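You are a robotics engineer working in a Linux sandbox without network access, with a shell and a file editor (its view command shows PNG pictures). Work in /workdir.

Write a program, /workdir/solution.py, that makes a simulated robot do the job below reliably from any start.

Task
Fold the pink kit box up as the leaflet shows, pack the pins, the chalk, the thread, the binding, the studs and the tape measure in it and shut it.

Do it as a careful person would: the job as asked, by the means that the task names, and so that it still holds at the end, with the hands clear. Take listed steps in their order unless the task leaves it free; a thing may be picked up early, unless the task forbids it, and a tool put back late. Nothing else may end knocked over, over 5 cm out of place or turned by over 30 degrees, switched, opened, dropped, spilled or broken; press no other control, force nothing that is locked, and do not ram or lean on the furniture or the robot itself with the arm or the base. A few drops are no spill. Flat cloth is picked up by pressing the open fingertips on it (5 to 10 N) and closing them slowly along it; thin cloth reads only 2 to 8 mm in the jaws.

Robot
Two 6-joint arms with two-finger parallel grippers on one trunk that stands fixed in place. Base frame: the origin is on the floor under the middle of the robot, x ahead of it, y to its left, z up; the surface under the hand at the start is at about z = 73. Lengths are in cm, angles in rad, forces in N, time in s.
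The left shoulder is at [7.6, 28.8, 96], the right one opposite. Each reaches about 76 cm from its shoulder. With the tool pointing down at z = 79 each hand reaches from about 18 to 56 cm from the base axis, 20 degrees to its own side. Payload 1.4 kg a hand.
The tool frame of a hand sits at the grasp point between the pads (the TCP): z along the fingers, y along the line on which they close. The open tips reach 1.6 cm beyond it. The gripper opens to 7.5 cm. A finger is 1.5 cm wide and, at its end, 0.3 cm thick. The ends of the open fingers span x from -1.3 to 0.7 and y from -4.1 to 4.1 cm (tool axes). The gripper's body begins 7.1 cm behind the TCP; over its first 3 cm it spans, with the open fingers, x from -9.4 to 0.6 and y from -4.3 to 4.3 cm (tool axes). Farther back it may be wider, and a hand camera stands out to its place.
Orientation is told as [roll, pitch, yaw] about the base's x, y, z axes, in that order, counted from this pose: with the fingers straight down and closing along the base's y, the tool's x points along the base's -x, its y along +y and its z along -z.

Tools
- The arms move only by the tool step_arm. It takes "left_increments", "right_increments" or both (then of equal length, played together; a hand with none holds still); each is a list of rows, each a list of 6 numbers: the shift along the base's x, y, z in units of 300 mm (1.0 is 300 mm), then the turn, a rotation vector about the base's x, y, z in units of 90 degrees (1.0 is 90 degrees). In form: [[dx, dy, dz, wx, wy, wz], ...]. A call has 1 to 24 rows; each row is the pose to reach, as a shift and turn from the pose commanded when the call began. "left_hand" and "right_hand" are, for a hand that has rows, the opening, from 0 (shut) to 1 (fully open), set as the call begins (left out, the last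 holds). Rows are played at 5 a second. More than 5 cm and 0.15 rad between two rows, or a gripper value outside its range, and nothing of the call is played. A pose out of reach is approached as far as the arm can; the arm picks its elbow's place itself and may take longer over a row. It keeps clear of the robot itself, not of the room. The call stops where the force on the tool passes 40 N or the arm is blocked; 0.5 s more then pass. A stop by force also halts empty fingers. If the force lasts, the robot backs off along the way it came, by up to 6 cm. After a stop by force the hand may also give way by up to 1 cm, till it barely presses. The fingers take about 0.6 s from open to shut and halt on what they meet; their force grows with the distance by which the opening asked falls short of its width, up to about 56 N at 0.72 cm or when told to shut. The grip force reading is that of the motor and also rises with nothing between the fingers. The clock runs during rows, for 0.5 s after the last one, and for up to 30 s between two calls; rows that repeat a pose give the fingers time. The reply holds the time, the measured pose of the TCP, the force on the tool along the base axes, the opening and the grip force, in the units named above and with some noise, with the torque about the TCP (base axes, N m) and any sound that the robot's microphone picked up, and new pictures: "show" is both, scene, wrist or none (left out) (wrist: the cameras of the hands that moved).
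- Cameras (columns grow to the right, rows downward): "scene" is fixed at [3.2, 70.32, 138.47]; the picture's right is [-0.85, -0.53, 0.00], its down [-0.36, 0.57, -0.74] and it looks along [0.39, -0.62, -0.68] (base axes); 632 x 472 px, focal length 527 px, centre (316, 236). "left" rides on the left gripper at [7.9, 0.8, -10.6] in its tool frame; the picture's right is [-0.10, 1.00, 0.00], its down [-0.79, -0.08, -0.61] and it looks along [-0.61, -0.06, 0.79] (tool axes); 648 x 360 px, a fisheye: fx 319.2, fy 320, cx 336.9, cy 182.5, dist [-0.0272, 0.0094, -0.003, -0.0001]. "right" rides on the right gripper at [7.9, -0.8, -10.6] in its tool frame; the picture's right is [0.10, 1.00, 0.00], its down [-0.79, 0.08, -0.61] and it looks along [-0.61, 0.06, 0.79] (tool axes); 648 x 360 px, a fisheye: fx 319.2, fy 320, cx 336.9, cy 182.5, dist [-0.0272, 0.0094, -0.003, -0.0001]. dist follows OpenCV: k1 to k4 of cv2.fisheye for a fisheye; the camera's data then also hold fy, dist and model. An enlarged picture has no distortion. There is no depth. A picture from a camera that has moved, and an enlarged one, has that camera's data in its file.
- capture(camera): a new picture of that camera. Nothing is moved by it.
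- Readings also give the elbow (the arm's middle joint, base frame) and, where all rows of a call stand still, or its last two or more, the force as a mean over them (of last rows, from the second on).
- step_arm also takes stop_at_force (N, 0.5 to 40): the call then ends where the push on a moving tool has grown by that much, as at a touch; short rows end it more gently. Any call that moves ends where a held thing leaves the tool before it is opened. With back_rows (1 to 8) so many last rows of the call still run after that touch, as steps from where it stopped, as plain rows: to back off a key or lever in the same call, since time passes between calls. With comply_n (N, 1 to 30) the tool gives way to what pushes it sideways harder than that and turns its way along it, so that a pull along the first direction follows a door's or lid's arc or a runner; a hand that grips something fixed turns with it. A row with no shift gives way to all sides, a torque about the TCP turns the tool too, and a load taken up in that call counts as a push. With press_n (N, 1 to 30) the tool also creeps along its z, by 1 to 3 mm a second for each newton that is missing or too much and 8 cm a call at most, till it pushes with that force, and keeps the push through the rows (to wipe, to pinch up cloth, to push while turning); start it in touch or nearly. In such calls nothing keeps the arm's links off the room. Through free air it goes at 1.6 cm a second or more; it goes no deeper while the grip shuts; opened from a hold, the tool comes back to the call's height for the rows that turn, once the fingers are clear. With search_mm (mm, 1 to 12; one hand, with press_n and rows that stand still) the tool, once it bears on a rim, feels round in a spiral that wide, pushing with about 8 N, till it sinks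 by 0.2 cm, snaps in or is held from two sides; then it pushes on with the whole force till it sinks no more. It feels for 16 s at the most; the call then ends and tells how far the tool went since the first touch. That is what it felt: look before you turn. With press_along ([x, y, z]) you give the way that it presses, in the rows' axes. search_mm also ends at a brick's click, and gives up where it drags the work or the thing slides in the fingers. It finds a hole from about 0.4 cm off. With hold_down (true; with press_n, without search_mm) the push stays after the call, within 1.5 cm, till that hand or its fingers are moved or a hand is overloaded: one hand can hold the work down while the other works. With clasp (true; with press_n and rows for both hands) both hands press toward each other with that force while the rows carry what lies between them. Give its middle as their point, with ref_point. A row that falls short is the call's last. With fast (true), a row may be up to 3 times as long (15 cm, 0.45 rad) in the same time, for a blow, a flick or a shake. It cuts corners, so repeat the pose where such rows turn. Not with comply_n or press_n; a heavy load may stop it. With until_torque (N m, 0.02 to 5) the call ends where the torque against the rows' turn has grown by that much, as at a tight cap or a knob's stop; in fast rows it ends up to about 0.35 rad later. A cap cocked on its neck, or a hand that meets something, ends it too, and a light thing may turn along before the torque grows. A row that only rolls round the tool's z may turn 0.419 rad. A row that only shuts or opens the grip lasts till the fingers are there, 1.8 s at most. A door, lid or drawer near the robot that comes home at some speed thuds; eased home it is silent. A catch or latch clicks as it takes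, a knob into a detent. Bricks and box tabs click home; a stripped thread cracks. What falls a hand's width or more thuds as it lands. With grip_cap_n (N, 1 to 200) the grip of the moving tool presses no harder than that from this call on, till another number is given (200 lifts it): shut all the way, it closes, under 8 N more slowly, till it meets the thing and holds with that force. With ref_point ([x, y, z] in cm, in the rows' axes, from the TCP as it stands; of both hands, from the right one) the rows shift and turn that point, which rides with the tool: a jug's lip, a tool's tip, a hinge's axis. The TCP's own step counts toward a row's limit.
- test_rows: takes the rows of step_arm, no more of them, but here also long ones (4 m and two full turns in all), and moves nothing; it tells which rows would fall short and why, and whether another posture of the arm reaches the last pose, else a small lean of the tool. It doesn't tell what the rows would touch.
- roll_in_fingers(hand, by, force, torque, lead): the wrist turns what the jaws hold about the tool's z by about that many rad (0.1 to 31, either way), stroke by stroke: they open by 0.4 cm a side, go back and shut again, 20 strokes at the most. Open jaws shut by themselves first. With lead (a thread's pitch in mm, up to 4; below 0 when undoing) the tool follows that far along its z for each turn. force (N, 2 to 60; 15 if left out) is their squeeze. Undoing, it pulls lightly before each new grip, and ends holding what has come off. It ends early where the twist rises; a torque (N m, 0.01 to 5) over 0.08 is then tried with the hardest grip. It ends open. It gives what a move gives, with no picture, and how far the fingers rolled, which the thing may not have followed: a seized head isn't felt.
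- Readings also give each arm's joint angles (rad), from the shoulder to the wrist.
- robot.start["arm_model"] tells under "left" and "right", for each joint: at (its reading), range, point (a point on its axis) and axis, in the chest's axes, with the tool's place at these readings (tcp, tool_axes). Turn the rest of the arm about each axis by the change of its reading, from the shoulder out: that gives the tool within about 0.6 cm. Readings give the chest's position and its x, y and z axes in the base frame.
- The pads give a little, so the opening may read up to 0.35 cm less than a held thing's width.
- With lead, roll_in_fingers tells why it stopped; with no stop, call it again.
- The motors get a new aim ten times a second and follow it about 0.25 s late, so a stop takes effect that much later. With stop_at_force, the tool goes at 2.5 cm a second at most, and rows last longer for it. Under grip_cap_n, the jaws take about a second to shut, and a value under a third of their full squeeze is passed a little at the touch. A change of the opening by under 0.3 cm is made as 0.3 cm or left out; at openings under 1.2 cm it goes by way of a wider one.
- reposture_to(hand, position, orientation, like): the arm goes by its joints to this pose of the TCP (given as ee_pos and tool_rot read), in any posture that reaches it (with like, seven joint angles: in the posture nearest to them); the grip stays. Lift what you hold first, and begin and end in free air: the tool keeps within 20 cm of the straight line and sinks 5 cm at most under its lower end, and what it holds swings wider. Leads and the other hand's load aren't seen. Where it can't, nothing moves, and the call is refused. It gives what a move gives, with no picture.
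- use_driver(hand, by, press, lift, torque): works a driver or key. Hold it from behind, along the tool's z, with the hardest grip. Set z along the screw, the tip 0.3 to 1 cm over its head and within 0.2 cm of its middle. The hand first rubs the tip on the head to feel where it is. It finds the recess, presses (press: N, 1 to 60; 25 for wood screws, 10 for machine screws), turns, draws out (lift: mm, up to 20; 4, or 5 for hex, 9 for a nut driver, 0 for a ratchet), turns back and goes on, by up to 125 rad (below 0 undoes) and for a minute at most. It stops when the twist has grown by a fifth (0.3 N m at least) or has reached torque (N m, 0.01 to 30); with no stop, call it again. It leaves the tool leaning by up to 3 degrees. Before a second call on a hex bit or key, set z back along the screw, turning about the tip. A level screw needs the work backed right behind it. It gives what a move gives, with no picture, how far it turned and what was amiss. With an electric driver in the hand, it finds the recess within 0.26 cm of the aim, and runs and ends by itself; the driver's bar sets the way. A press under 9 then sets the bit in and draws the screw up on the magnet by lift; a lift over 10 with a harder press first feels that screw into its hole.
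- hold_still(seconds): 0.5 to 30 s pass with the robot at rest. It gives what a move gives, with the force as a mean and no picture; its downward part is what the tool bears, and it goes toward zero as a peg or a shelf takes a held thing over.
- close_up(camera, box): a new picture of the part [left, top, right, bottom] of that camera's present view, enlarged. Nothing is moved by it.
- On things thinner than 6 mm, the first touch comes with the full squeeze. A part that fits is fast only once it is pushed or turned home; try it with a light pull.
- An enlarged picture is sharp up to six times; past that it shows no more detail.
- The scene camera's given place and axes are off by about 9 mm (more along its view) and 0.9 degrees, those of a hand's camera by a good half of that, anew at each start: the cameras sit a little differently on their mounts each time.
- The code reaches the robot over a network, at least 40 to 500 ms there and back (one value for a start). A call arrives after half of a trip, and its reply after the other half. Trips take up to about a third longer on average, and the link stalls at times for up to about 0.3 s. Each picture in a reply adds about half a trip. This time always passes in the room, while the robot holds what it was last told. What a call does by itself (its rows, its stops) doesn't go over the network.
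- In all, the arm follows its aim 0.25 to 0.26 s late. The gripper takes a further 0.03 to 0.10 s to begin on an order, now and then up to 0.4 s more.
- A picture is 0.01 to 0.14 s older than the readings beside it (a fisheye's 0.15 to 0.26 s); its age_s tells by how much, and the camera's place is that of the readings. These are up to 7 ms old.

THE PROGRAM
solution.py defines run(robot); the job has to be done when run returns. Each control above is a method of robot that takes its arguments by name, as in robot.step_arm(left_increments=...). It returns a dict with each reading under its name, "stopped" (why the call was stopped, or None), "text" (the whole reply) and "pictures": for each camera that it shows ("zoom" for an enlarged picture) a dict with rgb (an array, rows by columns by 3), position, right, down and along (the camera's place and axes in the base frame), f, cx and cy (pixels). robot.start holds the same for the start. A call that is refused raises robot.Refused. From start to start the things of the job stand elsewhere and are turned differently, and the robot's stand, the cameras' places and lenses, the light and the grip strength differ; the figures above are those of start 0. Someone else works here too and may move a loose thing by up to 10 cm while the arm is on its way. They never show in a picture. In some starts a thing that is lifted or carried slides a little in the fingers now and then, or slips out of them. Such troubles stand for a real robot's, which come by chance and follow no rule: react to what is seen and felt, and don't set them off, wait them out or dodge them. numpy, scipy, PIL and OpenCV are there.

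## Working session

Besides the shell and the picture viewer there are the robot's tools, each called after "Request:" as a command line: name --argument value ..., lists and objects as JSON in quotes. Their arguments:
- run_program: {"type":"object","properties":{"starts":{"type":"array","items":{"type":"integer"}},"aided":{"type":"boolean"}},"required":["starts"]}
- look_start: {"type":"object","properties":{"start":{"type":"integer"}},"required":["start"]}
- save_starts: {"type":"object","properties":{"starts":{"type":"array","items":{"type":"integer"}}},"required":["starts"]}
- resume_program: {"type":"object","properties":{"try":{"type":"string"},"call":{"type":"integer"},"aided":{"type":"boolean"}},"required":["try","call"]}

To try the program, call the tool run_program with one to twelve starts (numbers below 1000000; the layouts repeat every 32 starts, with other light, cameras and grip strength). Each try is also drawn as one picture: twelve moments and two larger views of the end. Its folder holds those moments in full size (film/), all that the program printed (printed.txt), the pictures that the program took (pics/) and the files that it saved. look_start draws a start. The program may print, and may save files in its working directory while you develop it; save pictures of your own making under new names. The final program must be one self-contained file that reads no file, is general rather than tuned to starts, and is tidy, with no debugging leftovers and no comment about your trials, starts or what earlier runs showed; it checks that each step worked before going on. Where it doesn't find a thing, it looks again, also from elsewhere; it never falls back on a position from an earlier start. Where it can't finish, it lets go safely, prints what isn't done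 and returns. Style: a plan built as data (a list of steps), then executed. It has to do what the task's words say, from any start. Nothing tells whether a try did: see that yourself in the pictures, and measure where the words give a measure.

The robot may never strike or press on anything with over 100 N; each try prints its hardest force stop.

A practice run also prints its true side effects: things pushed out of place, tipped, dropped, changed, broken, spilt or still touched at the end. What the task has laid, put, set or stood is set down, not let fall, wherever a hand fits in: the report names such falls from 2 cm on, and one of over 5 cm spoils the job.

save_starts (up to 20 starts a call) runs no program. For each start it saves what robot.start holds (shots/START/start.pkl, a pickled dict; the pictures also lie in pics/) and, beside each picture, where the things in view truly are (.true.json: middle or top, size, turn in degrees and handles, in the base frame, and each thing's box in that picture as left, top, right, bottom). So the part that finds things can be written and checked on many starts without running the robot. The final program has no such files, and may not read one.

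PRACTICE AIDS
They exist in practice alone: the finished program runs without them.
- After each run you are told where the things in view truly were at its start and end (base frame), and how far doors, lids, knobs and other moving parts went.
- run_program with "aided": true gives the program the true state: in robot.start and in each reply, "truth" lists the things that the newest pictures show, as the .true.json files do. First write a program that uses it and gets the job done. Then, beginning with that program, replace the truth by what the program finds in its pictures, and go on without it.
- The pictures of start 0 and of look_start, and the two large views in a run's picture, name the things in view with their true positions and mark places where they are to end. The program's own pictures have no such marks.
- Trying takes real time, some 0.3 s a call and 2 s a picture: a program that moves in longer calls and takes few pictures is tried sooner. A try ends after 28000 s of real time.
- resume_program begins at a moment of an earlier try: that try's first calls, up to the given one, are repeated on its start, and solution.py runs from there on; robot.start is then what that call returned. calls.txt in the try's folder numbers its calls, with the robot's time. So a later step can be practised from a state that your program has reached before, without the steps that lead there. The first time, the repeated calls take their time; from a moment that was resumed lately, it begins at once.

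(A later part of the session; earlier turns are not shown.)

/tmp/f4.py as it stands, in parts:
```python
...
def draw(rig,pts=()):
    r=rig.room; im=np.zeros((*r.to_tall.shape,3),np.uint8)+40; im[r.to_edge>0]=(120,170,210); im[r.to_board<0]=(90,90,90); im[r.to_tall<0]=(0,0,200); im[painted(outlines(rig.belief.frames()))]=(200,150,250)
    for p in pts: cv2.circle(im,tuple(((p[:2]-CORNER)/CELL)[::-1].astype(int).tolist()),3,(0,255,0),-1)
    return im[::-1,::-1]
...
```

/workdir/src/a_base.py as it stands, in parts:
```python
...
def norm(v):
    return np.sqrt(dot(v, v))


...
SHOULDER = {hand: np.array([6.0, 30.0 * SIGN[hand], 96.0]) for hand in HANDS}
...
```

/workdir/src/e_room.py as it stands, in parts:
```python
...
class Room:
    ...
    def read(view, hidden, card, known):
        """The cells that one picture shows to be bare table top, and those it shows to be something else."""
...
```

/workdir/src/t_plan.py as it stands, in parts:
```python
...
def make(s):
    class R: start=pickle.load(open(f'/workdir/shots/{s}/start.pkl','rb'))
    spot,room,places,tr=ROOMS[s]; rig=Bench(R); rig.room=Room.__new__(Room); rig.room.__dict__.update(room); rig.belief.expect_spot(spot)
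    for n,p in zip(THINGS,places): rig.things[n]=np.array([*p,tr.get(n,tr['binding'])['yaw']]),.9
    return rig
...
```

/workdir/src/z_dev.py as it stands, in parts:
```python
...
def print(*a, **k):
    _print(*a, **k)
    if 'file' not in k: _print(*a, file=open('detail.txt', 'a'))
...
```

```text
truly, at the start (base frame, cm): pink kit box middle [29.8, 8.7, 73.1], turned -71.0 degrees; pins middle [30.0, -22.8, 74.8], turned 62.0 degrees; pink kit box inside top [29.9, 8.8, 73.3], turned -71.0 degrees; chalk middle [42.7, -19.3, 74.7], turned 52.0 degrees; thread middle [45.4, -32.2, 74.8], turned 66.0 degrees; binding middle [50.4, -24.0, 74.8], turned 55.0 degrees; studs middle [35.0, -14.6, 74.8], turned 58.0 degrees; tape measure middle [37.8, -27.3, 74.8], turned 58.0 degrees; pink kit box right side middle [34.0, -3.6, 73.1], turned to 0.0 degrees (shut 90.0, open 0.0); pink kit box front wall middle [19.8, 5.3, 73.1], turned to -0.0 degrees (shut 90.0, open 0.0); pink kit box right front ear middle [23.9, -7.1, 73.1], turned to -0.0 degrees (shut 90.0, open 0.0); pink kit box wall top middle [17.2, 4.4, 73.1], turned to -0.0 degrees (shut 90.0, open 0.0); pink kit box inner wall middle [14.7, 3.5, 73.1], turned to -0.0 degrees (shut 90.0, open 0.0); pink kit box right back ear middle [44.0, -0.2, 73.1], turned to 0.0 degrees (shut 90.0, open 0.0); pink kit box back wall middle [39.8, 12.2, 73.1], turned to -0.0 degrees (shut 90.0, open 0.0); pink kit box left side middle [25.5, 21.1, 73.1], turned to 0.0 degrees (shut 90.0, open 0.0)
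truly, at the end (base frame, cm): pink kit box middle [35.7, 4.8, 73.1], turned 6.0 degrees; small work board middle [40.2, -23.4, 73.4], turned 58.0 degrees; pink kit box back wall middle [34.8, 13.0, 75.6], turned to 87.4 degrees (shut 90.0, open 0.0); pink kit box lid middle [35.6, 5.5, 77.8], turned to 93.4 degrees (shut 90.0, open 0.0); pink kit box left back ear middle [26.9, 11.7, 75.6], turned to 89.4 degrees (shut 90.0, open 0.0); pink kit box right lid wing middle [45.7, 6.3, 76.0], turned to 92.3 degrees (shut 90.0, open 0.0); pink kit box right side middle [46.2, 6.0, 75.6], turned to 90.2 degrees (shut 90.0, open 0.0); pink kit box wall top middle [36.5, -3.0, 78.0], turned to 84.4 degrees (shut 90.0, open 0.0); pink kit box front wall middle [36.6, -3.3, 75.6], turned to 89.4 degrees (shut 90.0, open 0.0); pink kit box inner wall middle [36.5, -2.6, 75.7], turned to 94.7 degrees (shut 90.0, open 0.0); pink kit box lid flap middle [36.4, -2.2, 75.8], turned to 86.3 degrees (shut 90.0, open 0.0); pink kit box left lid wing middle [25.5, 4.1, 76.0], turned to 91.9 degrees (shut 90.0, open 0.0); pink kit box left side middle [25.1, 3.6, 75.6], turned to 89.4 degrees (shut 90.0, open 0.0)
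truly, parts that move: pink kit box right side turns from 90 (shut) to 0 (open) degrees: 0 at the start, 0 to 144.4 on the way, 90.2 at the end; pink kit box front wall turns from 90 (shut) to 0 (open) degrees: -0 at the start, -0.2 to 90.7 on the way, 89.4 at the end; pink kit box right front ear turns from 90 (shut) to 0 (open) degrees: -0 at the start, -19.2 to 154.8 on the way, 89.6 at the end; pink kit box wall top turns from 90 (shut) to 0 (open) degrees: -0 at the start, -0.3 to 85.4 on the way, 84.4 at the end; pink kit box inner wall turns from 90 (shut) to 0 (open) degrees: -0 at the start, -0 to 127.6 on the way, 94.7 at the end; pink kit box right back ear turns from 90 (shut) to 0 (open) degrees: 0 at the start, -19.5 to 154.3 on the way, 89.4 at the end; pink kit box back wall turns from 90 (shut) to 0 (open) degrees: -0 at the start, -0.9 to 90.5 on the way, 87.4 at the end; pink kit box left side turns from 90 (shut) to 0 (open) degrees: 0 at the start, 0 to 143.8 on the way, 89.4 at the end
The box is folded, packed and shut.
cpu 84

start 104: the program ran to its end; ended at 1638 s after 682 calls; force stops 0; side effects: none; picture: runs/099_start104/film.png
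truly, at the start (base frame, cm): pink kit box middle [36.0, 25.1, 73.1], turned 16.0 degrees; pins middle [38.5, -30.1, 74.8], turned 114.0 degrees; pink kit box inside top [36.0, 25.3, 73.3], turned 16.0 degrees; chalk middle [43.7, -18.0, 74.7], turned 104.0 degrees; thread middle [55.4, -24.0, 74.8], turned 118.0 degrees; binding middle [52.2, -15.0, 74.8], turned 107.0 degrees; studs middle [35.2, -21.0, 74.8], turned 110.0 degrees; tape measure middle [46.9, -26.9, 74.8], turned 110.0 degrees; small work board middle [45.3, -22.5, 73.4], turned 110.0 degrees; pink kit box left front ear middle [26.5, 11.1, 73.1], turned to -0.0 degrees (shut 90.0, open 0.0); pink kit box inner wall middle [40.5, 9.8, 73.1], turned to -0.0 degrees (shut 90.0, open 0.0); pink kit box wall top middle [39.8, 12.3, 73.1], turned to -0.0 degrees (shut 90.0, open 0.0); pink kit box front wall middle [39.0, 15.0, 73.1], turned to -0.0 degrees (shut 90.0, open 0.0); pink kit box left side middle [23.5, 21.4, 73.1], turned to 0.0 degrees (shut 90.0, open 0.0); pink kit box left back ear middle [20.5, 31.5, 73.1], turned to 0.0 degrees (shut 90.0, open 0.0); pink kit box right front ear middle [51.6, 18.5, 73.1], turned to -0.0 degrees (shut 90.0, open 0.0)
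truly, at the end (base frame, cm): small work board middle [45.3, -22.5, 73.4], turned 110.0 degrees; pink kit box back wall middle [32.2, 12.5, 75.6], turned to 87.5 degrees (shut 90.0, open 0.0); pink kit box lid middle [31.9, 5.0, 77.7], turned to 94.0 degrees (shut 90.0, open 0.0); pink kit box left back ear middle [24.2, 12.4, 75.6], turned to 89.4 degrees (shut 90.0, open 0.0); pink kit box wall top middle [31.7, -3.6, 78.0], turned to 83.7 degrees (shut 90.0, open 0.0); pink kit box right lid wing middle [42.1, 4.4, 75.9], turned to 92.6 degrees (shut 90.0, open 0.0); pink kit box right side middle [42.6, 3.9, 75.6], turned to 90.0 degrees (shut 90.0, open 0.0); pink kit box front wall middle [31.7, -3.9, 75.6], turned to 89.4 degrees (shut 90.0, open 0.0); pink kit box inner wall middle [31.7, -3.2, 75.7], turned to 95.4 degrees (shut 90.0, open 0.0); pink kit box lid flap middle [31.7, -2.7, 75.6], turned to 85.7 degrees (shut 90.0, open 0.0); pink kit box left front ear middle [23.9, -3.3, 75.6], turned to 89.6 degrees (shut 90.0, open 0.0); pink kit box left lid wing middle [21.8, 5.0, 75.9], turned to 92.2 degrees (shut 90.0, open 0.0)
truly, parts that move: pink kit box left front ear turns from 90 (shut) to 0 (open) degrees: -0 at the start, -17.1 to 147.5 on the way, 89.6 at the end; pink kit box inner wall turns from 90 (shut) to 0 (open) degrees: -0 at the start, -0 to 127.6 on the way, 95.4 at the end; pink kit box wall top turns from 90 (shut) to 0 (open) degrees: -0 at the start, -0 to 85 on the way, 83.7 at the end; pink kit box front wall turns from 90 (shut) to 0 (open) degrees: -0 at the start, -0.2 to 90.6 on the way, 89.4 at the end; pink kit box left side turns from 90 (shut) to 0 (open) degrees: 0 at the start, 0 to 143.6 on the way, 89.5 at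 the end; pink kit box left back ear turns from 90 (shut) to 0 (open) degrees: 0 at the start, -17.4 to 145.4 on the way, 89.4 at the end; pink kit box right front ear turns from 90 (shut) to 0 (open) degrees: -0 at the start, -20.6 to 154.6 on the way, 89.6 at the end; pink kit box back wall turns from 90 (shut) to 0 (open) degrees: -0 at the start, -0.9 to 90.5 on the way, 87.5 at the end
The box is folded, packed and shut.
cpu 121

start 73: the program ran to its end; ended at 1856 s after 749 calls; force stops 1, the hardest at 40 N; side effects: none; picture: runs/099_start73/film.png
truly, at the start (base frame, cm): pink kit box middle [37.7, 15.1, 73.1], turned -76.0 degrees; pins middle [48.2, -16.6, 74.8], turned -49.0 degrees; pink kit box inside top [37.9, 15.1, 73.3], turned -76.0 degrees; chalk middle [46.8, -29.6, 74.7], turned -59.0 degrees; thread middle [33.8, -27.3, 74.8], turned -45.0 degrees; binding middle [39.6, -35.0, 74.8], turned -56.0 degrees; studs middle [54.0, -24.3, 74.8], turned -53.0 degrees; tape measure middle [41.1, -22.1, 74.8], turned -53.0 degrees; pink kit box right front ear middle [30.6, -0.2, 73.1], turned to -0.0 degrees (shut 90.0, open 0.0); pink kit box wall top middle [24.8, 11.8, 73.1], turned to -0.0 degrees (shut 90.0, open 0.0); pink kit box inner wall middle [22.2, 11.1, 73.1], turned to -0.0 degrees (shut 90.0, open 0.0); pink kit box front wall middle [27.5, 12.5, 73.1], turned to -0.0 degrees (shut 90.0, open 0.0); small work board middle [43.9, -25.8, 73.4], turned -53.0 degrees; pink kit box right side middle [41.0, 2.4, 73.1], turned to 0.0 degrees (shut 90.0, open 0.0); pink kit box left front ear middle [24.1, 25.1, 73.1], turned to -0.0 degrees (shut 90.0, open 0.0); pink kit box right back ear middle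 [51.2, 5.0, 73.1], turned to 0.0 degrees (shut 90.0, open 0.0)
truly, at the end (base frame, cm): pink kit box middle [33.2, 3.3, 73.1], turned -2.0 degrees; small work board middle [43.9, -25.8, 73.4], turned -53.0 degrees; pink kit box back wall middle [33.4, 11.6, 75.6], turned to 87.4 degrees (shut 90.0, open 0.0); pink kit box wall top middle [32.9, -4.5, 78.0], turned to 80.9 degrees (shut 90.0, open 0.0); pink kit box left back ear middle [25.4, 11.4, 75.6], turned to 89.4 degrees (shut 90.0, open 0.0); pink kit box lid middle [33.2, 4.1, 77.8], turned to 93.5 degrees (shut 90.0, open 0.0); pink kit box right lid wing middle [43.3, 3.5, 76.0], turned to 92.6 degrees (shut 90.0, open 0.0); pink kit box front wall middle [32.9, -4.8, 75.6], turned to 89.5 degrees (shut 90.0, open 0.0); pink kit box inner wall middle [32.9, -4.1, 75.7], turned to 98.1 degrees (shut 90.0, open 0.0); pink kit box right side middle [43.8, 3.0, 75.6], turned to 89.5 degrees (shut 90.0, open 0.0); pink kit box lid flap middle [33.0, -3.7, 75.7], turned to 86.2 degrees (shut 90.0, open 0.0); pink kit box left front ear middle [25.2, -4.3, 75.6], turned to 89.6 degrees (shut 90.0, open 0.0); pink kit box left lid wing middle [23.0, 4.1, 76.0], turned to 92.0 degrees (shut 90.0, open 0.0)
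truly, parts that move: pink kit box right front ear turns from 90 (shut) to 0 (open) degrees: -0 at the start, -20.4 to 154.3 on the way, 89.6 at the end; pink kit box wall top turns from 90 (shut) to 0 (open) degrees: -0 at the start, -0.5 to 82.3 on the way, 80.9 at the end; pink kit box inner wall turns from 90 (shut) to 0 (open) degrees: -0 at the start, -0.1 to 127.7 on the way, 98.1 at the end; pink kit box front wall turns from 90 (shut) to 0 (open) degrees: -0 at the start, -0.2 to 90.6 on the way, 89.5 at the end; pink kit box right side turns from 90 (shut) to 0 (open) degrees: 0 at the start, 0 to 144.9 on the way, 89.5 at the end; pink kit box left front ear turns from 90 (shut) to 0 (open) degrees: -0 at the start, -16.9 to 148.6 on the way, 89.6 at the end; pink kit box right back ear turns from 90 (shut) to 0 (open) degrees: 0 at the start, -20.8 to 154.2 on the way, 89.4 at the end; pink kit box left back ear turns from 90 (shut) to 0 (open) degrees: 0 at the start, -17.2 to 143 on the way, 89.4 at the end
While lifting the right side: stopped in row 1 (left hand): the force on the tool passed its limit at 40 N (the readings are from after the stop); the commanded pose is now the measured one
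While folding the lid flap: the flap is not between the jaws
The box is folded, packed and shut.
cpu 102

start 75: the program ran to its end; ended at 1868 s after 723 calls; force stops 0; side effects: none; picture: runs/099_start75/film.png
truly, at the start (base frame, cm): pink kit box middle [41.1, 19.3, 73.1], turned -90.0 degrees; pins middle [37.9, -5.5, 74.8], turned -9.0 degrees; pink kit box inside top [41.2, 19.3, 73.3], turned -90.0 degrees; chalk middle [45.2, -16.4, 74.7], turned -19.0 degrees; thread middle [33.8, -23.0, 74.8], turned -5.0 degrees; binding middle [43.1, -25.2, 74.8], turned -16.0 degrees; studs middle [47.2, -7.7, 74.8], turned -13.0 degrees; tape measure middle [36.0, -14.3, 74.8], turned -13.0 degrees; pink kit box right front ear middle [30.4, 6.2, 73.1], turned to -0.0 degrees (shut 90.0, open 0.0); pink kit box right side middle [41.1, 6.2, 73.1], turned to 0.0 degrees (shut 90.0, open 0.0); pink kit box wall top middle [27.8, 19.2, 73.1], turned to -0.0 degrees (shut 90.0, open 0.0); pink kit box inner wall middle [25.1, 19.2, 73.1], turned to -0.0 degrees (shut 90.0, open 0.0); pink kit box front wall middle [30.5, 19.2, 73.1], turned to -0.0 degrees (shut 90.0, open 0.0); small work board middle [40.5, -15.3, 73.4], turned -13.0 degrees; pink kit box right back ear middle [51.6, 6.2, 73.1], turned to 0.0 degrees (shut 90.0, open 0.0); pink kit box left front ear middle [30.3, 32.3, 73.1], turned to -0.0 degrees (shut 90.0, open 0.0)
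truly, at the end (base frame, cm): pink kit box middle [38.0, 12.8, 73.1], turned 11.0 degrees; pink kit box back wall middle [36.5, 20.9, 75.6], turned to 87.5 degrees (shut 90.0, open 0.0); pink kit box lid middle [37.9, 13.5, 77.8], turned to 93.9 degrees (shut 90.0, open 0.0); pink kit box left back ear middle [28.7, 19.0, 75.6], turned to 89.5 degrees (shut 90.0, open 0.0); pink kit box right lid wing middle [47.9, 15.1, 75.9], turned to 92.9 degrees (shut 90.0, open 0.0); small work board middle [40.5, -15.3, 73.4], turned -13.0 degrees; pink kit box right side middle [48.5, 14.8, 75.6], turned to 89.5 degrees (shut 90.0, open 0.0); pink kit box wall top middle [39.5, 5.1, 78.0], turned to 81.0 degrees (shut 90.0, open 0.0); pink kit box left lid wing middle [28.0, 11.3, 75.9], turned to 92.1 degrees (shut 90.0, open 0.0); pink kit box left side middle [27.5, 10.8, 75.6], turned to 89.5 degrees (shut 90.0, open 0.0); pink kit box inner wall middle [39.4, 5.4, 75.7], turned to 98.0 degrees (shut 90.0, open 0.0); pink kit box front wall middle [39.6, 4.7, 75.6], turned to 89.5 degrees (shut 90.0, open 0.0)
truly, parts that move: pink kit box right front ear turns from 90 (shut) to 0 (open) degrees: -0 at the start, -17.4 to 154.7 on the way, 89.6 at the end; pink kit box right side turns from 90 (shut) to 0 (open) degrees: 0 at the start, 0 to 143.8 on the way, 89.5 at the end; pink kit box wall top turns from 90 (shut) to 0 (open) degrees: -0 at the start, -0 to 82.4 on the way, 81 at the end; pink kit box inner wall turns from 90 (shut) to 0 (open) degrees: -0 at the start, -0 to 124.7 on the way, 98 at the end; pink kit box front wall turns from 90 (shut) to 0 (open) degrees: -0 at the start, -0.1 to 90.6 on the way, 89.5 at the end; pink kit box right back ear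 turns from 90 (shut) to 0 (open) degrees: 0 at the start, -17.8 to 154 on the way, 89.6 at the end; pink kit box left front ear turns from 90 (shut) to 0 (open) degrees: -0 at the start, -14.5 to 147.1 on the way, 89.6 at the end; pink kit box left side turns from 90 (shut) to 0 (open) degrees: 0 at the start, 0 to 142.9 on the way, 89.5 at the end
While packing the tape measure: the tape measure lay elsewhere
The box is folded, packed and shut.
cpu 122

start 77: the program ran to its end; ended at 1873 s after 786 calls; force stops 0; side effects: none; picture: runs/099_start77/film.png
truly, at the start (base frame, cm): pink kit box middle [52.6, 20.3, 73.1], turned 25.0 degrees; pins middle [60.5, -21.4, 74.8], turned -114.0 degrees; pink kit box inside top [52.5, 20.4, 73.3], turned 25.0 degrees; chalk middle [48.1, -25.7, 74.7], turned -124.0 degrees; thread middle [44.6, -13.0, 74.8], turned -110.0 degrees; binding middle [40.1, -21.5, 74.8], turned -121.0 degrees; studs middle [56.1, -29.9, 74.8], turned -118.0 degrees; tape measure middle [52.5, -17.4, 74.8], turned -118.0 degrees; pink kit box left side middle [40.8, 14.7, 73.1], turned to 0.0 degrees (shut 90.0, open 0.0); pink kit box left front ear middle [45.4, 5.0, 73.1], turned to -0.0 degrees (shut 90.0, open 0.0); pink kit box left back ear middle [36.3, 24.2, 73.1], turned to 0.0 degrees (shut 90.0, open 0.0); small work board middle [50.3, -21.4, 73.4], turned -118.0 degrees; pink kit box left lid wing middle [32.8, 34.1, 73.1], turned to 0.0 degrees (shut 90.0, open 0.0); pink kit box front wall middle [57.1, 10.7, 73.1], turned to -0.0 degrees (shut 90.0, open 0.0); pink kit box back wall middle [48.1, 29.9, 73.1], turned to -0.0 degrees (shut 90.0, open 0.0); pink kit box wall top middle [58.3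, 8.2, 73.1], turned to -0.0 degrees (shut 90.0, open 0.0)
truly, at the end (base frame, cm): pink kit box middle [34.2, 6.1, 73.1], turned -1.0 degrees; pink kit box back wall middle [34.3, 14.3, 75.6], turned to 87.4 degrees (shut 90.0, open 0.0); small work board middle [50.3, -21.4, 73.4], turned -118.0 degrees; pink kit box lid middle [34.2, 6.8, 77.9], turned to 93.2 degrees (shut 90.0, open 0.0); pink kit box left back ear middle [26.3, 14.0, 75.6], turned to 89.5 degrees (shut 90.0, open 0.0); pink kit box right lid wing middle [44.3, 6.4, 76.0], turned to 92.8 degrees (shut 90.0, open 0.0); pink kit box right side middle [44.9, 6.0, 75.6], turned to 89.3 degrees (shut 90.0, open 0.0); pink kit box wall top middle [34.1, -1.8, 78.0], turned to 80.0 degrees (shut 90.0, open 0.0); pink kit box left lid wing middle [24.1, 6.6, 76.0], turned to 91.9 degrees (shut 90.0, open 0.0); pink kit box left side middle [23.5, 6.2, 75.6], turned to 89.3 degrees (shut 90.0, open 0.0); pink kit box front wall middle [34.1, -2.1, 75.6], turned to 89.5 degrees (shut 90.0, open 0.0); pink kit box inner wall middle [34.1, -1.4, 75.7], turned to 99.0 degrees (shut 90.0, open 0.0); pink kit box lid flap middle [34.1, -0.9, 75.8], turned to 86.5 degrees (shut 90.0, open 0.0)
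truly, parts that move: pink kit box left side turns from 90 (shut) to 0 (open) degrees: 0 at the start, 0 to 144.1 on the way, 89.3 at the end; pink kit box left front ear turns from 90 (shut) to 0 (open) degrees: -0 at the start, -18.3 to 147.4 on the way, 89.6 at the end; pink kit box left back ear turns from 90 (shut) to 0 (open) degrees: 0 at the start, -18.7 to 146.2 on the way, 89.5 at the end; pink kit box left lid wing turns from 90 (shut) to 0 (open) degrees: 0 at the start, 0 to 155.6 on the way, 91.9 at the end; pink kit box front wall turns from 90 (shut) to 0 (open) degrees: -0 at the start, -0.2 to 90.6 on the way, 89.5 at the end; pink kit box back wall turns from 90 (shut) to 0 (open) degrees: -0 at the start, -2.2 to 90.5 on the way, 87.4 at the end; pink kit box wall top turns from 90 (shut) to 0 (open) degrees: -0 at the start, -0.4 to 81.2 on the way, 80 at the end; pink kit box lid turns from 90 (shut) to 0 (open) degrees: 0 at the start, -0.1 to 93.2 on the way, 93.2 at the end
While folding the right side: the arm fell short
While packing the pins: the jaws did not close on the pins
While packing the chalk: the chalk slipped out
The box is folded, packed and shut.
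cpu 132

start 78: the program ran to its end; ended at 1524 s after 641 calls; force stops 0; side effects: none; picture: runs/099_start78/film.png
truly, at the start (base frame, cm): pink kit box middle [37.3, 20.4, 73.1], turned -60.0 degrees; pins middle [52.3, -26.3, 74.8], turned -103.0 degrees; pink kit box inside top [37.4, 20.5, 73.3], turned -60.0 degrees; chalk middle [40.9, -32.9, 74.7], turned -113.0 degrees; thread middle [35.1, -21.1, 74.8], turned -99.0 degrees; binding middle [32.3, -30.3, 74.8], turned -110.0 degrees; studs middle [49.5, -35.5, 74.8], turned -107.0 degrees; tape measure middle [43.6, -23.9, 74.8], turned -107.0 degrees; pink kit box right front ear middle [34.4, 3.7, 73.1], turned to -0.0 degrees (shut 90.0, open 0.0); pink kit box inner wall middle [23.4, 12.4, 73.1], turned to -0.0 degrees (shut 90.0, open 0.0); pink kit box wall top middle [25.7, 13.8, 73.1], turned to -0.0 degrees (shut 90.0, open 0.0); small work board middle [42.3, -28.3, 73.4], turned -107.0 degrees; pink kit box front wall middle [28.1, 15.1, 73.1], turned to -0.0 degrees (shut 90.0, open 0.0); pink kit box right side middle [43.8, 9.0, 73.1], turned to 0.0 degrees (shut 90.0, open 0.0); pink kit box left front ear middle [21.5, 26.4, 73.1], turned to -0.0 degrees (shut 90.0, open 0.0); pink kit box right back ear middle [52.9, 14.3, 73.1], turned to 0.0 degrees (shut 90.0, open 0.0)
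truly, at the end (base frame, cm): pink kit box middle [39.1, 1.7, 73.1], turned -3.0 degrees; pink kit box inside top [39.1, 1.8, 73.3], turned -3.0 degrees; small work board middle [42.3, -28.3, 73.4], turned -107.0 degrees; pink kit box back wall middle [39.5, 9.9, 75.6], turned to 87.4 degrees (shut 90.0, open 0.0); pink kit box wall top middle [38.7, -6.2, 78.0], turned to 82.2 degrees (shut 90.0, open 0.0); pink kit box left back ear middle [31.5, 9.9, 75.6], turned to 89.4 degrees (shut 90.0, open 0.0); pink kit box front wall middle [38.7, -6.5, 75.6], turned to 89.5 degrees (shut 90.0, open 0.0); pink kit box inner wall middle [38.8, -5.8, 75.7], turned to 96.9 degrees (shut 90.0, open 0.0); pink kit box lid flap middle [38.8, -5.3, 75.8], turned to 86.4 degrees (shut 90.0, open 0.0); pink kit box lid middle [39.1, 2.4, 77.8], turned to 93.3 degrees (shut 90.0, open 0.0); pink kit box left lid wing middle [29.0, 2.6, 76.0], turned to 92.0 degrees (shut 90.0, open 0.0); pink kit box right lid wing middle [49.2, 1.6, 76.0], turned to 93.2 degrees (shut 90.0, open 0.0); pink kit box left side middle [28.5, 2.2, 75.6], turned to 89.7 degrees (shut 90.0, open 0.0); pink kit box right side middle [49.7, 1.2, 75.6], turned to 90.1 degrees (shut 90.0, open 0.0)
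truly, parts that move: pink kit box right front ear turns from 90 (shut) to 0 (open) degrees: -0 at the start, -19 to 154.2 on the way, 89.6 at the end; pink kit box inner wall turns from 90 (shut) to 0 (open) degrees: -0 at the start, -0 to 126.8 on the way, 96.9 at the end; pink kit box wall top turns from 90 (shut) to 0 (open) degrees: -0 at the start, -0.6 to 83.5 on the way, 82.2 at the end; pink kit box front wall turns from 90 (shut) to 0 (open) degrees: -0 at the start, -0.2 to 90.6 on the way, 89.5 at the end; pink kit box right side turns from 90 (shut) to 0 (open) degrees: 0 at the start, 0 to 144.4 on the way, 90.1 at the end; pink kit box left front ear turns from 90 (shut) to 0 (open) degrees: -0 at the start, -17.8 to 147.5 on the way, 89.6 at the end; pink kit box right back ear turns from 90 (shut) to 0 (open) degrees: 0 at the start, -19.4 to 145.7 on the way, 89.4 at the end; pink kit box left back ear turns from 90 (shut) to 0 (open) degrees: 0 at the start, -18.1 to 147.6 on the way, 89.4 at the end
The box is folded, packed and shut.
cpu 102
```

```bash
cd /workdir && mkdir -p bak/090 && cp src/*.py bak/090/ && cat /tmp/plan24.txt; cat > /tmp/g4.py <<'E'
exec(open('/workdir/src/t_plan.py').read().split("if __name__")[0])
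exec(open('/tmp/f4.py').read().split("def loadno")[0].split('\n',1)[1])
ims=[]
for s in (2,4):
    rig=make(s); print(s,rig.belief.spot,{n:(v[0].round(0),round(norm(v[0][:2]-SHOULDER['right'][:2])),round(norm(v[0][:2]-SHOULDER['left'][:2]))) for n,v in rig.things.items()})
    im=np.ascontiguousarray(draw(rig,[v[0] for v in rig.things.values()]+[SHOULDER['left'],SHOULDER['right']])); im=cv2.resize(im,(686,472),interpolation=0)
    ims.append(np.hstack([im,cv2.imread(glob.glob(f'/workdir/shots/{s}/pics/*scene.png')[0])]))
cv2.imwrite('/tmp/a.png',np.vstack(ims))
E
python3 /tmp/g4.py
```

```text
2 [34.4 25.2 11.8]: >drag(36,21,12) Pr0.4 !!Fold >(32,25,78) Pr Fo !!Ear >(32,13,-24) Ea >(34,15,-12) Pr0.9 !!RaiseFront >(34,27,90) Ro0.9 >(32,37,-156) Ea Ea >(18,23,-96) Pr >(20,23,-90) >(18,23,-78) Fo Pr Fo0.7 >(42,13,18) Pr Fo !!Pack >(32,13,6) Pa Pa Pa Pa0.8 Pa Cr0.8 Sh0.8 11 legs 38 s
4 [ 30.8  17.7 -56.2]: >drag(27,28,-56) Pr >(35,32,100) Fo Pr Fo >(35,36,166) Ea >(33,38,-158) Ea >(31,38,64) >(33,30,10) Pr >(29,36,-128) Ra0.7 >(37,32,70) Ro0.4 >(33,40,-152) Ea Ea >(55,24,88) Pr Fo Pr Fo0.8 >(45,22,34) Pr Fo Pa Pa !!Pack Pa Pa Pa >(33,16,10) Cr0.6 Sh0.6 12 legs 177 s
2 [34.4 25.2 11.8] {'pins': (array([ 65.,   2., -80.]), 68, 66), 'chalk': (array([ 57.,  -8., -90.]), 56, 64), 'thread': (array([ 48.,   0., -76.]), 51, 51), 'binding': (array([ 48.,  -9., -87.]), 47, 58), 'studs': (array([ 66.,  -7., -84.]), 64, 71), 'tape measure': (array([ 56.,   1., -84.]), 59, 58)}
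4 [ 30.8  17.7 -56.2] {'pins': (array([ 43., -11., 114.]), 42, 56), 'chalk': (array([ 49.,   1., 104.]), 53, 52), 'thread': (array([ 60.,  -5., 118.]), 60, 65), 'binding': (array([ 57.,   4., 107.]), 61, 57), 'studs': (array([ 40.,  -2., 110.]), 44, 47), 'tape measure': (array([ 52.,  -8., 110.]), 51, 59)}
```

View /tmp/a.png

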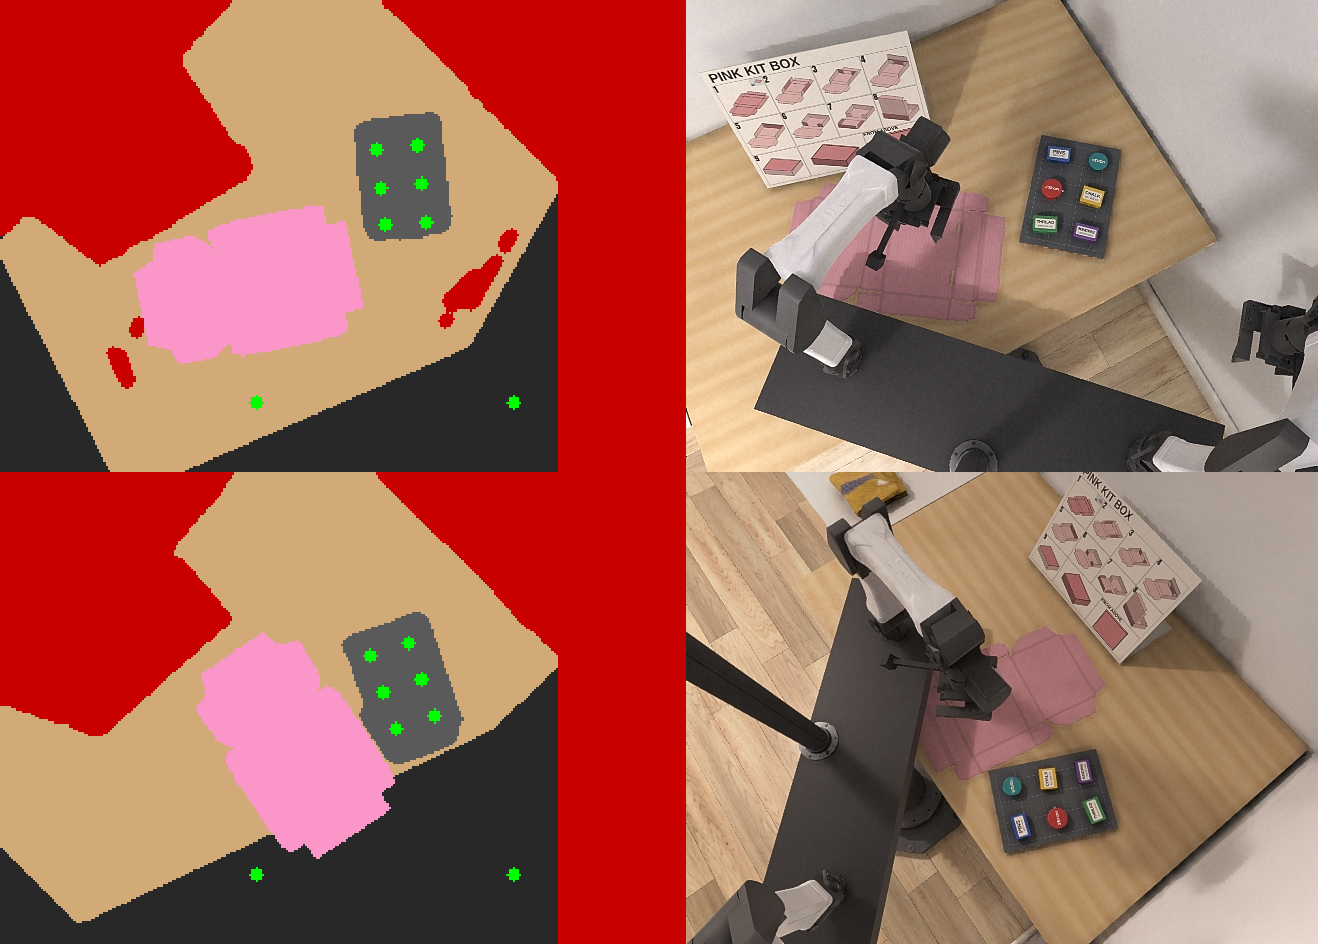

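Request:
run_program --starts '[66,68,98,100]' --aided true

```text
start 66: the program ran to its end; ended at 327 s after 123 calls; force stops 0; side effects: none; picture: runs/100_start66/film.png
truly, at the start (base frame, cm): pink kit box middle [33.4, 25.7, 73.1], turned 11.0 degrees; pins middle [65.4, 2.1, 74.8], turned -80.0 degrees; pink kit box inside top [33.4, 25.9, 73.3], turned 11.0 degrees; chalk middle [57.4, -8.3, 74.7], turned -90.0 degrees; thread middle [47.5, 0.4, 74.8], turned -76.0 degrees; binding middle [48.4, -9.2, 74.8], turned -87.0 degrees; studs middle [66.3, -7.4, 74.8], turned -84.0 degrees; tape measure middle [56.4, 1.0, 74.8], turned -84.0 degrees; pink kit box front wall middle [35.5, 15.3, 73.1], turned to -0.0 degrees (shut 90.0, open 0.0); pink kit box left front ear middle [22.8, 12.6, 73.1], turned to -0.0 degrees (shut 90.0, open 0.0); pink kit box wall top middle [36.1, 12.7, 73.1], turned to -0.0 degrees (shut 90.0, open 0.0); pink kit box inner wall middle [36.6, 10.0, 73.1], turned to -0.0 degrees (shut 90.0, open 0.0); pink kit box left side middle [20.6, 23.1, 73.1], turned to 0.0 degrees (shut 90.0, open 0.0); pink kit box right front ear middle [48.4, 17.8, 73.1], turned to -0.0 degrees (shut 90.0, open 0.0); pink kit box back wall middle [31.4, 36.1, 73.1], turned to -0.0 degrees (shut 90.0, open 0.0); pink kit box left back ear middle [18.6, 33.5, 73.1], turned to 0.0 degrees (shut 90.0, open 0.0)
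truly, at the end (base frame, cm): pink kit box middle [36.6, 22.7, 73.1], turned 12.0 degrees; pins middle [65.4, 2.1, 74.8], turned -80.0 degrees; pink kit box inside top [36.6, 22.9, 73.3], turned 12.0 degrees; chalk middle [57.4, -8.3, 74.7], turned -90.0 degrees; thread middle [47.5, 0.3, 74.8], turned -76.0 degrees; binding middle [48.4, -9.2, 74.8], turned -87.0 degrees; studs middle [66.3, -7.5, 74.8], turned -84.0 degrees; tape measure middle [56.4, 1.0, 74.8], turned -84.0 degrees; pink kit box back wall middle [34.3, 33.0, 73.2], turned to 0.1 degrees (shut 90.0, open 0.0); pink kit box right back ear middle [47.1, 35.8, 73.2], turned to 0.1 degrees (shut 90.0, open 0.0); pink kit box right side middle [49.4, 25.5, 73.2], turned to 0.1 degrees (shut 90.0, open 0.0); pink kit box lid middle [32.2, 42.8, 73.2], turned to -0.1 degrees (shut 90.0, open 0.0); pink kit box right lid wing middle [43.9, 45.7, 73.2], turned to 0.0 degrees (shut 90.0, open 0.0); pink kit box left back ear middle [21.8, 30.2, 74.1], turned to 0.2 degrees (shut 90.0, open 0.0); kit box leaflet middle [55.6, 53.7, 86.3], turned -59.0 degrees; pink kit box left side middle [24.0, 19.9, 74.1], turned to 22.8 degrees (shut 90.0, open 0.0)
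truly, parts that move: pink kit box front wall turns from 90 (shut) to 0 (open) degrees: -0 at the start, -0 to 0.3 on the way, 0.2 at the end; pink kit box left front ear turns from 90 (shut) to 0 (open) degrees: -0 at the start, -0 to -0 on the way, 0 at the end; pink kit box wall top turns from 90 (shut) to 0 (open) degrees: -0 at the start, -0 to 0.1 on the way, 0 at the end; pink kit box inner wall turns from 90 (shut) to 0 (open) degrees: -0 at the start, -0 to -0 on the way, 0 at the end; pink kit box left side turns from 90 (shut) to 0 (open) degrees: 0 at the start, 0 to 52.6 on the way, 22.8 at the end; pink kit box right front ear turns from 90 (shut) to 0 (open) degrees: -0 at the start, -0 to -0 on the way, -0 at the end; pink kit box back wall turns from 90 (shut) to 0 (open) degrees: -0 at the start, -0 to 0.1 on the way, 0.1 at the end; pink kit box left back ear turns from 90 (shut) to 0 (open) degrees: 0 at the start, 0 to 0.2 on the way, 0.2 at the end
While folding the left side: there is no place at which it can be done
While folding the left side: there is no place at which it can be done
While folding the left side: there is no place at which it can be done
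While folding the left side: there is no place at which it can be done
While folding the left side: there is no place at which it can be done
Not done: folding the left side, lifting the right side, folding the right side, turning in the left front ear, turning in the right front ear, lifting the inner wall, raising the front wall, locking the inner wall, turning in the left back ear, turning in the right back ear, lifting the left wing, folding the left wing, lifting the right wing, folding the right wing, lifting the lid flap, folding the lid flap, turning in the left back ear, turning in the right back ear, packing the pins, packing the chalk, packing the thread, packing the binding, packing the studs, packing the tape measure, raising the back wall, shutting the lid
cpu 35

start 68: the program ran to its end; ended at 2566 s after 1062 calls; force stops 1, the hardest at 40 N; side effects: none; picture: runs/100_start68/film.png
truly, at the start (base frame, cm): pink kit box middle [30.0, 17.3, 73.1], turned -55.0 degrees; pins middle [43.3, -11.4, 74.8], turned 114.0 degrees; pink kit box inside top [30.1, 17.4, 73.3], turned -55.0 degrees; chalk middle [48.6, 0.7, 74.7], turned 104.0 degrees; thread middle [60.3, -5.3, 74.8], turned 118.0 degrees; binding middle [57.0, 3.8, 74.8], turned 107.0 degrees; studs middle [40.1, -2.3, 74.8], turned 110.0 degrees; tape measure middle [51.7, -8.1, 74.8], turned 110.0 degrees; pink kit box back wall middle [38.7, 23.3, 73.1], turned to -0.0 degrees (shut 90.0, open 0.0); pink kit box left side middle [22.6, 28.1, 73.1], turned to 0.0 degrees (shut 90.0, open 0.0); pink kit box left back ear middle [31.2, 34.0, 73.1], turned to 0.0 degrees (shut 90.0, open 0.0); pink kit box right side middle [37.4, 6.5, 73.1], turned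 to 0.0 degrees (shut 90.0, open 0.0); pink kit box right back ear middle [46.0, 12.5, 73.1], turned to 0.0 degrees (shut 90.0, open 0.0); pink kit box front wall middle [21.2, 11.3, 73.1], turned to -0.0 degrees (shut 90.0, open 0.0); pink kit box lid middle [47.0, 29.0, 73.1], turned to 0.0 degrees (shut 90.0, open 0.0); pink kit box wall top middle [19.0, 9.7, 73.1], turned to -0.0 degrees (shut 90.0, open 0.0)
truly, at the end (base frame, cm): pink kit box middle [49.5, 28.5, 73.1], turned 45.0 degrees; pins middle [47.7, 21.6, 74.2], turned 136.0 degrees; pink kit box inside top [49.4, 28.6, 73.3], turned 45.0 degrees; chalk middle [51.0, 35.2, 74.1], turned 136.0 degrees; thread middle [60.3, -5.3, 74.8], turned 118.0 degrees; binding middle [57.0, 3.8, 74.8], turned 107.0 degrees; studs middle [40.1, -2.3, 74.8], turned 110.0 degrees; tape measure middle [51.7, -8.1, 74.8], turned 110.0 degrees; pink kit box left back ear middle [38.2, 28.4, 75.5], turned to 85.2 degrees (shut 90.0, open 0.0); pink kit box left side middle [42.1, 20.9, 75.6], turned to 90.3 degrees (shut 90.0, open 0.0); pink kit box wall top middle [55.1, 22.9, 78.0], turned to 83.7 degrees (shut 90.0, open 0.0); pink kit box right back ear middle [49.6, 39.6, 75.6], turned to 90.0 degrees (shut 90.0, open 0.0); pink kit box back wall middle [42.0, 35.9, 73.1], turned to 0.0 degrees (shut 90.0, open 0.0); pink kit box left lid wing middle [27.5, 35.9, 75.0], turned to 93.6 degrees (shut 90.0, open 0.0); pink kit box inner wall middle [54.9, 23.2, 75.7], turned to 95.3 degrees (shut 90.0, open 0.0); pink kit box front wall middle [55.4, 22.7, 75.6], turned to 89.4 degrees (shut 90.0, open 0.0)
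truly, parts that move: pink kit box back wall turns from 90 (shut) to 0 (open) degrees: -0 at the start, -2.1 to 4.3 on the way, 0 at the end; pink kit box left side turns from 90 (shut) to 0 (open) degrees: 0 at the start, 0 to 143.6 on the way, 90.3 at the end; pink kit box left back ear turns from 90 (shut) to 0 (open) degrees: 0 at the start, -17.5 to 145.9 on the way, 85.2 at the end; pink kit box right side turns from 90 (shut) to 0 (open) degrees: 0 at the start, 0 to 144.1 on the way, 89.2 at the end; pink kit box right back ear turns from 90 (shut) to 0 (open) degrees: 0 at the start, -18.8 to 154.6 on the way, 90 at the end; pink kit box front wall turns from 90 (shut) to 0 (open) degrees: -0 at the start, -0.2 to 90.6 on the way, 89.4 at the end; pink kit box lid turns from 90 (shut) to 0 (open) degrees: 0 at the start, -0.4 to 1.6 on the way, -0 at the end; pink kit box wall top turns from 90 (shut) to 0 (open) degrees: -0 at the start, -1.5 to 84.7 on the way, 83.7 at the end
While lifting the left side: stopped in row 1 (left hand): the force on the tool passed its limit at 40 N (the readings are from after the stop); the commanded pose is now the measured one
While raising the front wall: the flap is not between the jaws
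While locking the inner wall: stopped in row 23 (right hand): the arm was blocked (hand on something outside); the commanded pose is now the measured one
While locking the inner wall: stopped in row 23 (right hand): the arm was blocked (hand on something outside); the commanded pose is now the measured one
While locking the inner wall: stopped in row 23 (right hand): the arm was blocked (hand on something outside); the commanded pose is now the measured one
While packing the thread: there is no place at which it can be done
While packing the thread: there is no place at which it can be done
While packing the thread: there is no place at which it can be done
While packing the thread: there is no place at which it can be done
While packing the thread: there is no place at which it can be done
While packing the thread: there is no place at which it can be done
Not done: packing the thread, packing the binding, packing the studs, packing the tape measure, raising the back wall, shutting the lid
cpu 232

start 98: the program ran to its end; ended at 1865 s after 713 calls; force stops 0; side effects: none; picture: runs/100_start98/film.png
truly, at the start (base frame, cm): pink kit box middle [33.4, 25.7, 73.1], turned 11.0 degrees; pins middle [65.4, 2.1, 74.8], turned -80.0 degrees; pink kit box inside top [33.4, 25.9, 73.3], turned 11.0 degrees; chalk middle [57.4, -8.3, 74.7], turned -90.0 degrees; thread middle [47.5, 0.4, 74.8], turned -76.0 degrees; binding middle [48.4, -9.2, 74.8], turned -87.0 degrees; studs middle [66.3, -7.4, 74.8], turned -84.0 degrees; tape measure middle [56.4, 1.0, 74.8], turned -84.0 degrees; pink kit box front wall middle [35.5, 15.3, 73.1], turned to -0.0 degrees (shut 90.0, open 0.0); pink kit box left side middle [20.6, 23.1, 73.1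], turned to 0.0 degrees (shut 90.0, open 0.0); pink kit box wall top middle [36.1, 12.7, 73.1], turned to -0.0 degrees (shut 90.0, open 0.0); pink kit box back wall middle [31.4, 36.1, 73.1], turned to -0.0 degrees (shut 90.0, open 0.0); pink kit box left front ear middle [22.8, 12.6, 73.1], turned to -0.0 degrees (shut 90.0, open 0.0); pink kit box inner wall middle [36.6, 10.0, 73.1], turned to -0.0 degrees (shut 90.0, open 0.0); pink kit box right side middle [46.2, 28.3, 73.1], turned to 0.0 degrees (shut 90.0, open 0.0); pink kit box left back ear middle [18.6, 33.5, 73.1], turned to 0.0 degrees (shut 90.0, open 0.0)
truly, at the end (base frame, cm): pink kit box middle [22.4, 71.9, 73.1], turned 111.0 degrees; pins middle [65.4, 2.1, 74.8], turned -80.0 degrees; pink kit box inside top [22.2, 71.8, 73.3], turned 111.0 degrees; chalk middle [57.4, -8.3, 74.7], turned -90.0 degrees; thread middle [47.5, 0.4, 74.8], turned -76.0 degrees; binding middle [48.4, -9.2, 74.8], turned -87.0 degrees; studs middle [66.3, -7.5, 74.8], turned -84.0 degrees; tape measure middle [56.5, 1.0, 74.8], turned -84.0 degrees; kit box leaflet middle [56.1, 53.9, 86.3], turned -60.0 degrees
truly, parts that move: pink kit box front wall turns from 90 (shut) to 0 (open) degrees: -0 at the start, -0.4 to 90.6 on the way, 89.4 at the end; pink kit box left side turns from 90 (shut) to 0 (open) degrees: 0 at the start, 0 to 143.6 on the way, 89.2 at the end; pink kit box wall top turns from 90 (shut) to 0 (open) degrees: -0 at the start, -1.3 to 83.6 on the way, 82.3 at the end; pink kit box back wall turns from 90 (shut) to 0 (open) degrees: -0 at the start, -1.5 to 0.3 on the way, -0 at the end; pink kit box left front ear turns from 90 (shut) to 0 (open) degrees: -0 at the start, -17 to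 147 on the way, 89.6 at the end; pink kit box inner wall turns from 90 (shut) to 0 (open) degrees: -0 at the start, -0 to 127 on the way, 96.7 at the end; pink kit box right side turns from 90 (shut) to 0 (open) degrees: 0 at the start, 0 to 144.6 on the way, 90 at the end; pink kit box left back ear turns from 90 (shut) to 0 (open) degrees: 0 at the start, -17.3 to 147.6 on the way, 85.7 at the end
While packing the pins: there is no place at which it can be done
While packing the pins: there is no place at which it can be done
While packing the pins: there is no place at which it can be done
While packing the pins: there is no place at which it can be done
While packing the pins: there is no place at which it can be done
While packing the pins: there is no place at which it can be done
Not done: packing the pins, packing the chalk, packing the thread, packing the binding, packing the studs, packing the tape measure, raising the back wall, shutting the lid
cpu 126

start 100: the program ran to its end; ended at 2324 s after 961 calls; force stops 0; side effects: none; picture: runs/100_start100/film.png
truly, at the start (base frame, cm): pink kit box middle [30.0, 17.3, 73.1], turned -55.0 degrees; pins middle [43.3, -11.4, 74.8], turned 114.0 degrees; pink kit box inside top [30.1, 17.4, 73.3], turned -55.0 degrees; chalk middle [48.6, 0.7, 74.7], turned 104.0 degrees; thread middle [60.3, -5.3, 74.8], turned 118.0 degrees; binding middle [57.0, 3.8, 74.8], turned 107.0 degrees; studs middle [40.1, -2.3, 74.8], turned 110.0 degrees; tape measure middle [51.7, -8.1, 74.8], turned 110.0 degrees; pink kit box right front ear middle [28.5, 0.4, 73.1], turned to -0.0 degrees (shut 90.0, open 0.0); pink kit box front wall middle [21.2, 11.3, 73.1], turned to -0.0 degrees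 (shut 90.0, open 0.0); pink kit box right side middle [37.4, 6.5, 73.1], turned to 0.0 degrees (shut 90.0, open 0.0); pink kit box wall top middle [19.0, 9.7, 73.1], turned to -0.0 degrees (shut 90.0, open 0.0); pink kit box back wall middle [38.7, 23.3, 73.1], turned to -0.0 degrees (shut 90.0, open 0.0); small work board middle [50.2, -3.8, 73.4], turned 110.0 degrees; pink kit box inner wall middle [16.8, 8.2, 73.1], turned to -0.0 degrees (shut 90.0, open 0.0); pink kit box left side middle [22.6, 28.1, 73.1], turned to 0.0 degrees (shut 90.0, open 0.0)
truly, at the end (base frame, cm): pink kit box middle [36.2, 16.7, 73.1], turned 15.0 degrees; pins middle [30.7, 12.5, 74.2], turned -75.0 degrees; pink kit box inside top [36.2, 16.9, 73.3], turned 15.0 degrees; chalk middle [41.0, 21.6, 74.1], turned 106.0 degrees; thread middle [60.3, -5.3, 74.8], turned 118.0 degrees; binding middle [57.0, 3.8, 74.8], turned 107.0 degrees; studs middle [40.1, -2.3, 74.8], turned 110.0 degrees; tape measure middle [51.7, -8.1, 74.8], turned 110.0 degrees; pink kit box right back ear middle [41.9, 26.3, 75.6], turned to 89.8 degrees (shut 90.0, open 0.0); pink kit box right lid wing middle [40.6, 39.5, 75.0], turned to 94.0 degrees (shut 90.0, open 0.0); pink kit box right side middle [46.5, 19.4, 75.6], turned to 89.7 degrees (shut 90.0, open 0.0); pink kit box back wall middle [33.5, 26.9, 73.1], turned to 0.0 degrees (shut 90.0, open 0.0); pink kit box left back ear middle [26.5, 22.4, 75.6], turned to 85.4 degrees (shut 90.0, open 0.0); pink kit box wall top middle [38.3, 9.1, 78.0], turned to 81.7 degrees (shut 90.0, open 0.0); pink kit box lid middle [30.9, 36.6, 73.1], turned to -0.0 degrees (shut 90.0, open 0.0); pink kit box left lid wing middle [21.1, 34.3, 75.0], turned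 to 93.6 degrees (shut 90.0, open 0.0)
truly, parts that move: pink kit box right front ear turns from 90 (shut) to 0 (open) degrees: -0 at the start, -17.2 to 154.4 on the way, 89.6 at the end; pink kit box front wall turns from 90 (shut) to 0 (open) degrees: -0 at the start, -0.3 to 90.7 on the way, 89.5 at the end; pink kit box right side turns from 90 (shut) to 0 (open) degrees: 0 at the start, 0 to 143.6 on the way, 89.7 at the end; pink kit box wall top turns from 90 (shut) to 0 (open) degrees: -0 at the start, -2 to 84.3 on the way, 81.7 at the end; pink kit box back wall turns from 90 (shut) to 0 (open) degrees: -0 at the start, -1.7 to 5.5 on the way, 0 at the end; pink kit box inner wall turns from 90 (shut) to 0 (open) degrees: -0 at the start, -0.1 to 139.7 on the way, 97.3 at the end; pink kit box left side turns from 90 (shut) to 0 (open) degrees: 0 at the start, 0 to 145.8 on the way, 89.6 at the end; pink kit box right back ear turns from 90 (shut) to 0 (open) degrees: 0 at the start, -17.5 to 154.2 on the way, 89.8 at the end
While folding the lid flap: the flap is not between the jaws
While packing the thread: there is no place at which it can be done
While packing the thread: there is no place at which it can be done
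While packing the thread: there is no place at which it can be done
While packing the thread: there is no place at which it can be done
While packing the thread: there is no place at which it can be done
While packing the thread: there is no place at which it can be done
Not done: packing the thread, packing the binding, packing the studs, packing the tape measure, raising the back wall, shutting the lid
cpu 158
```

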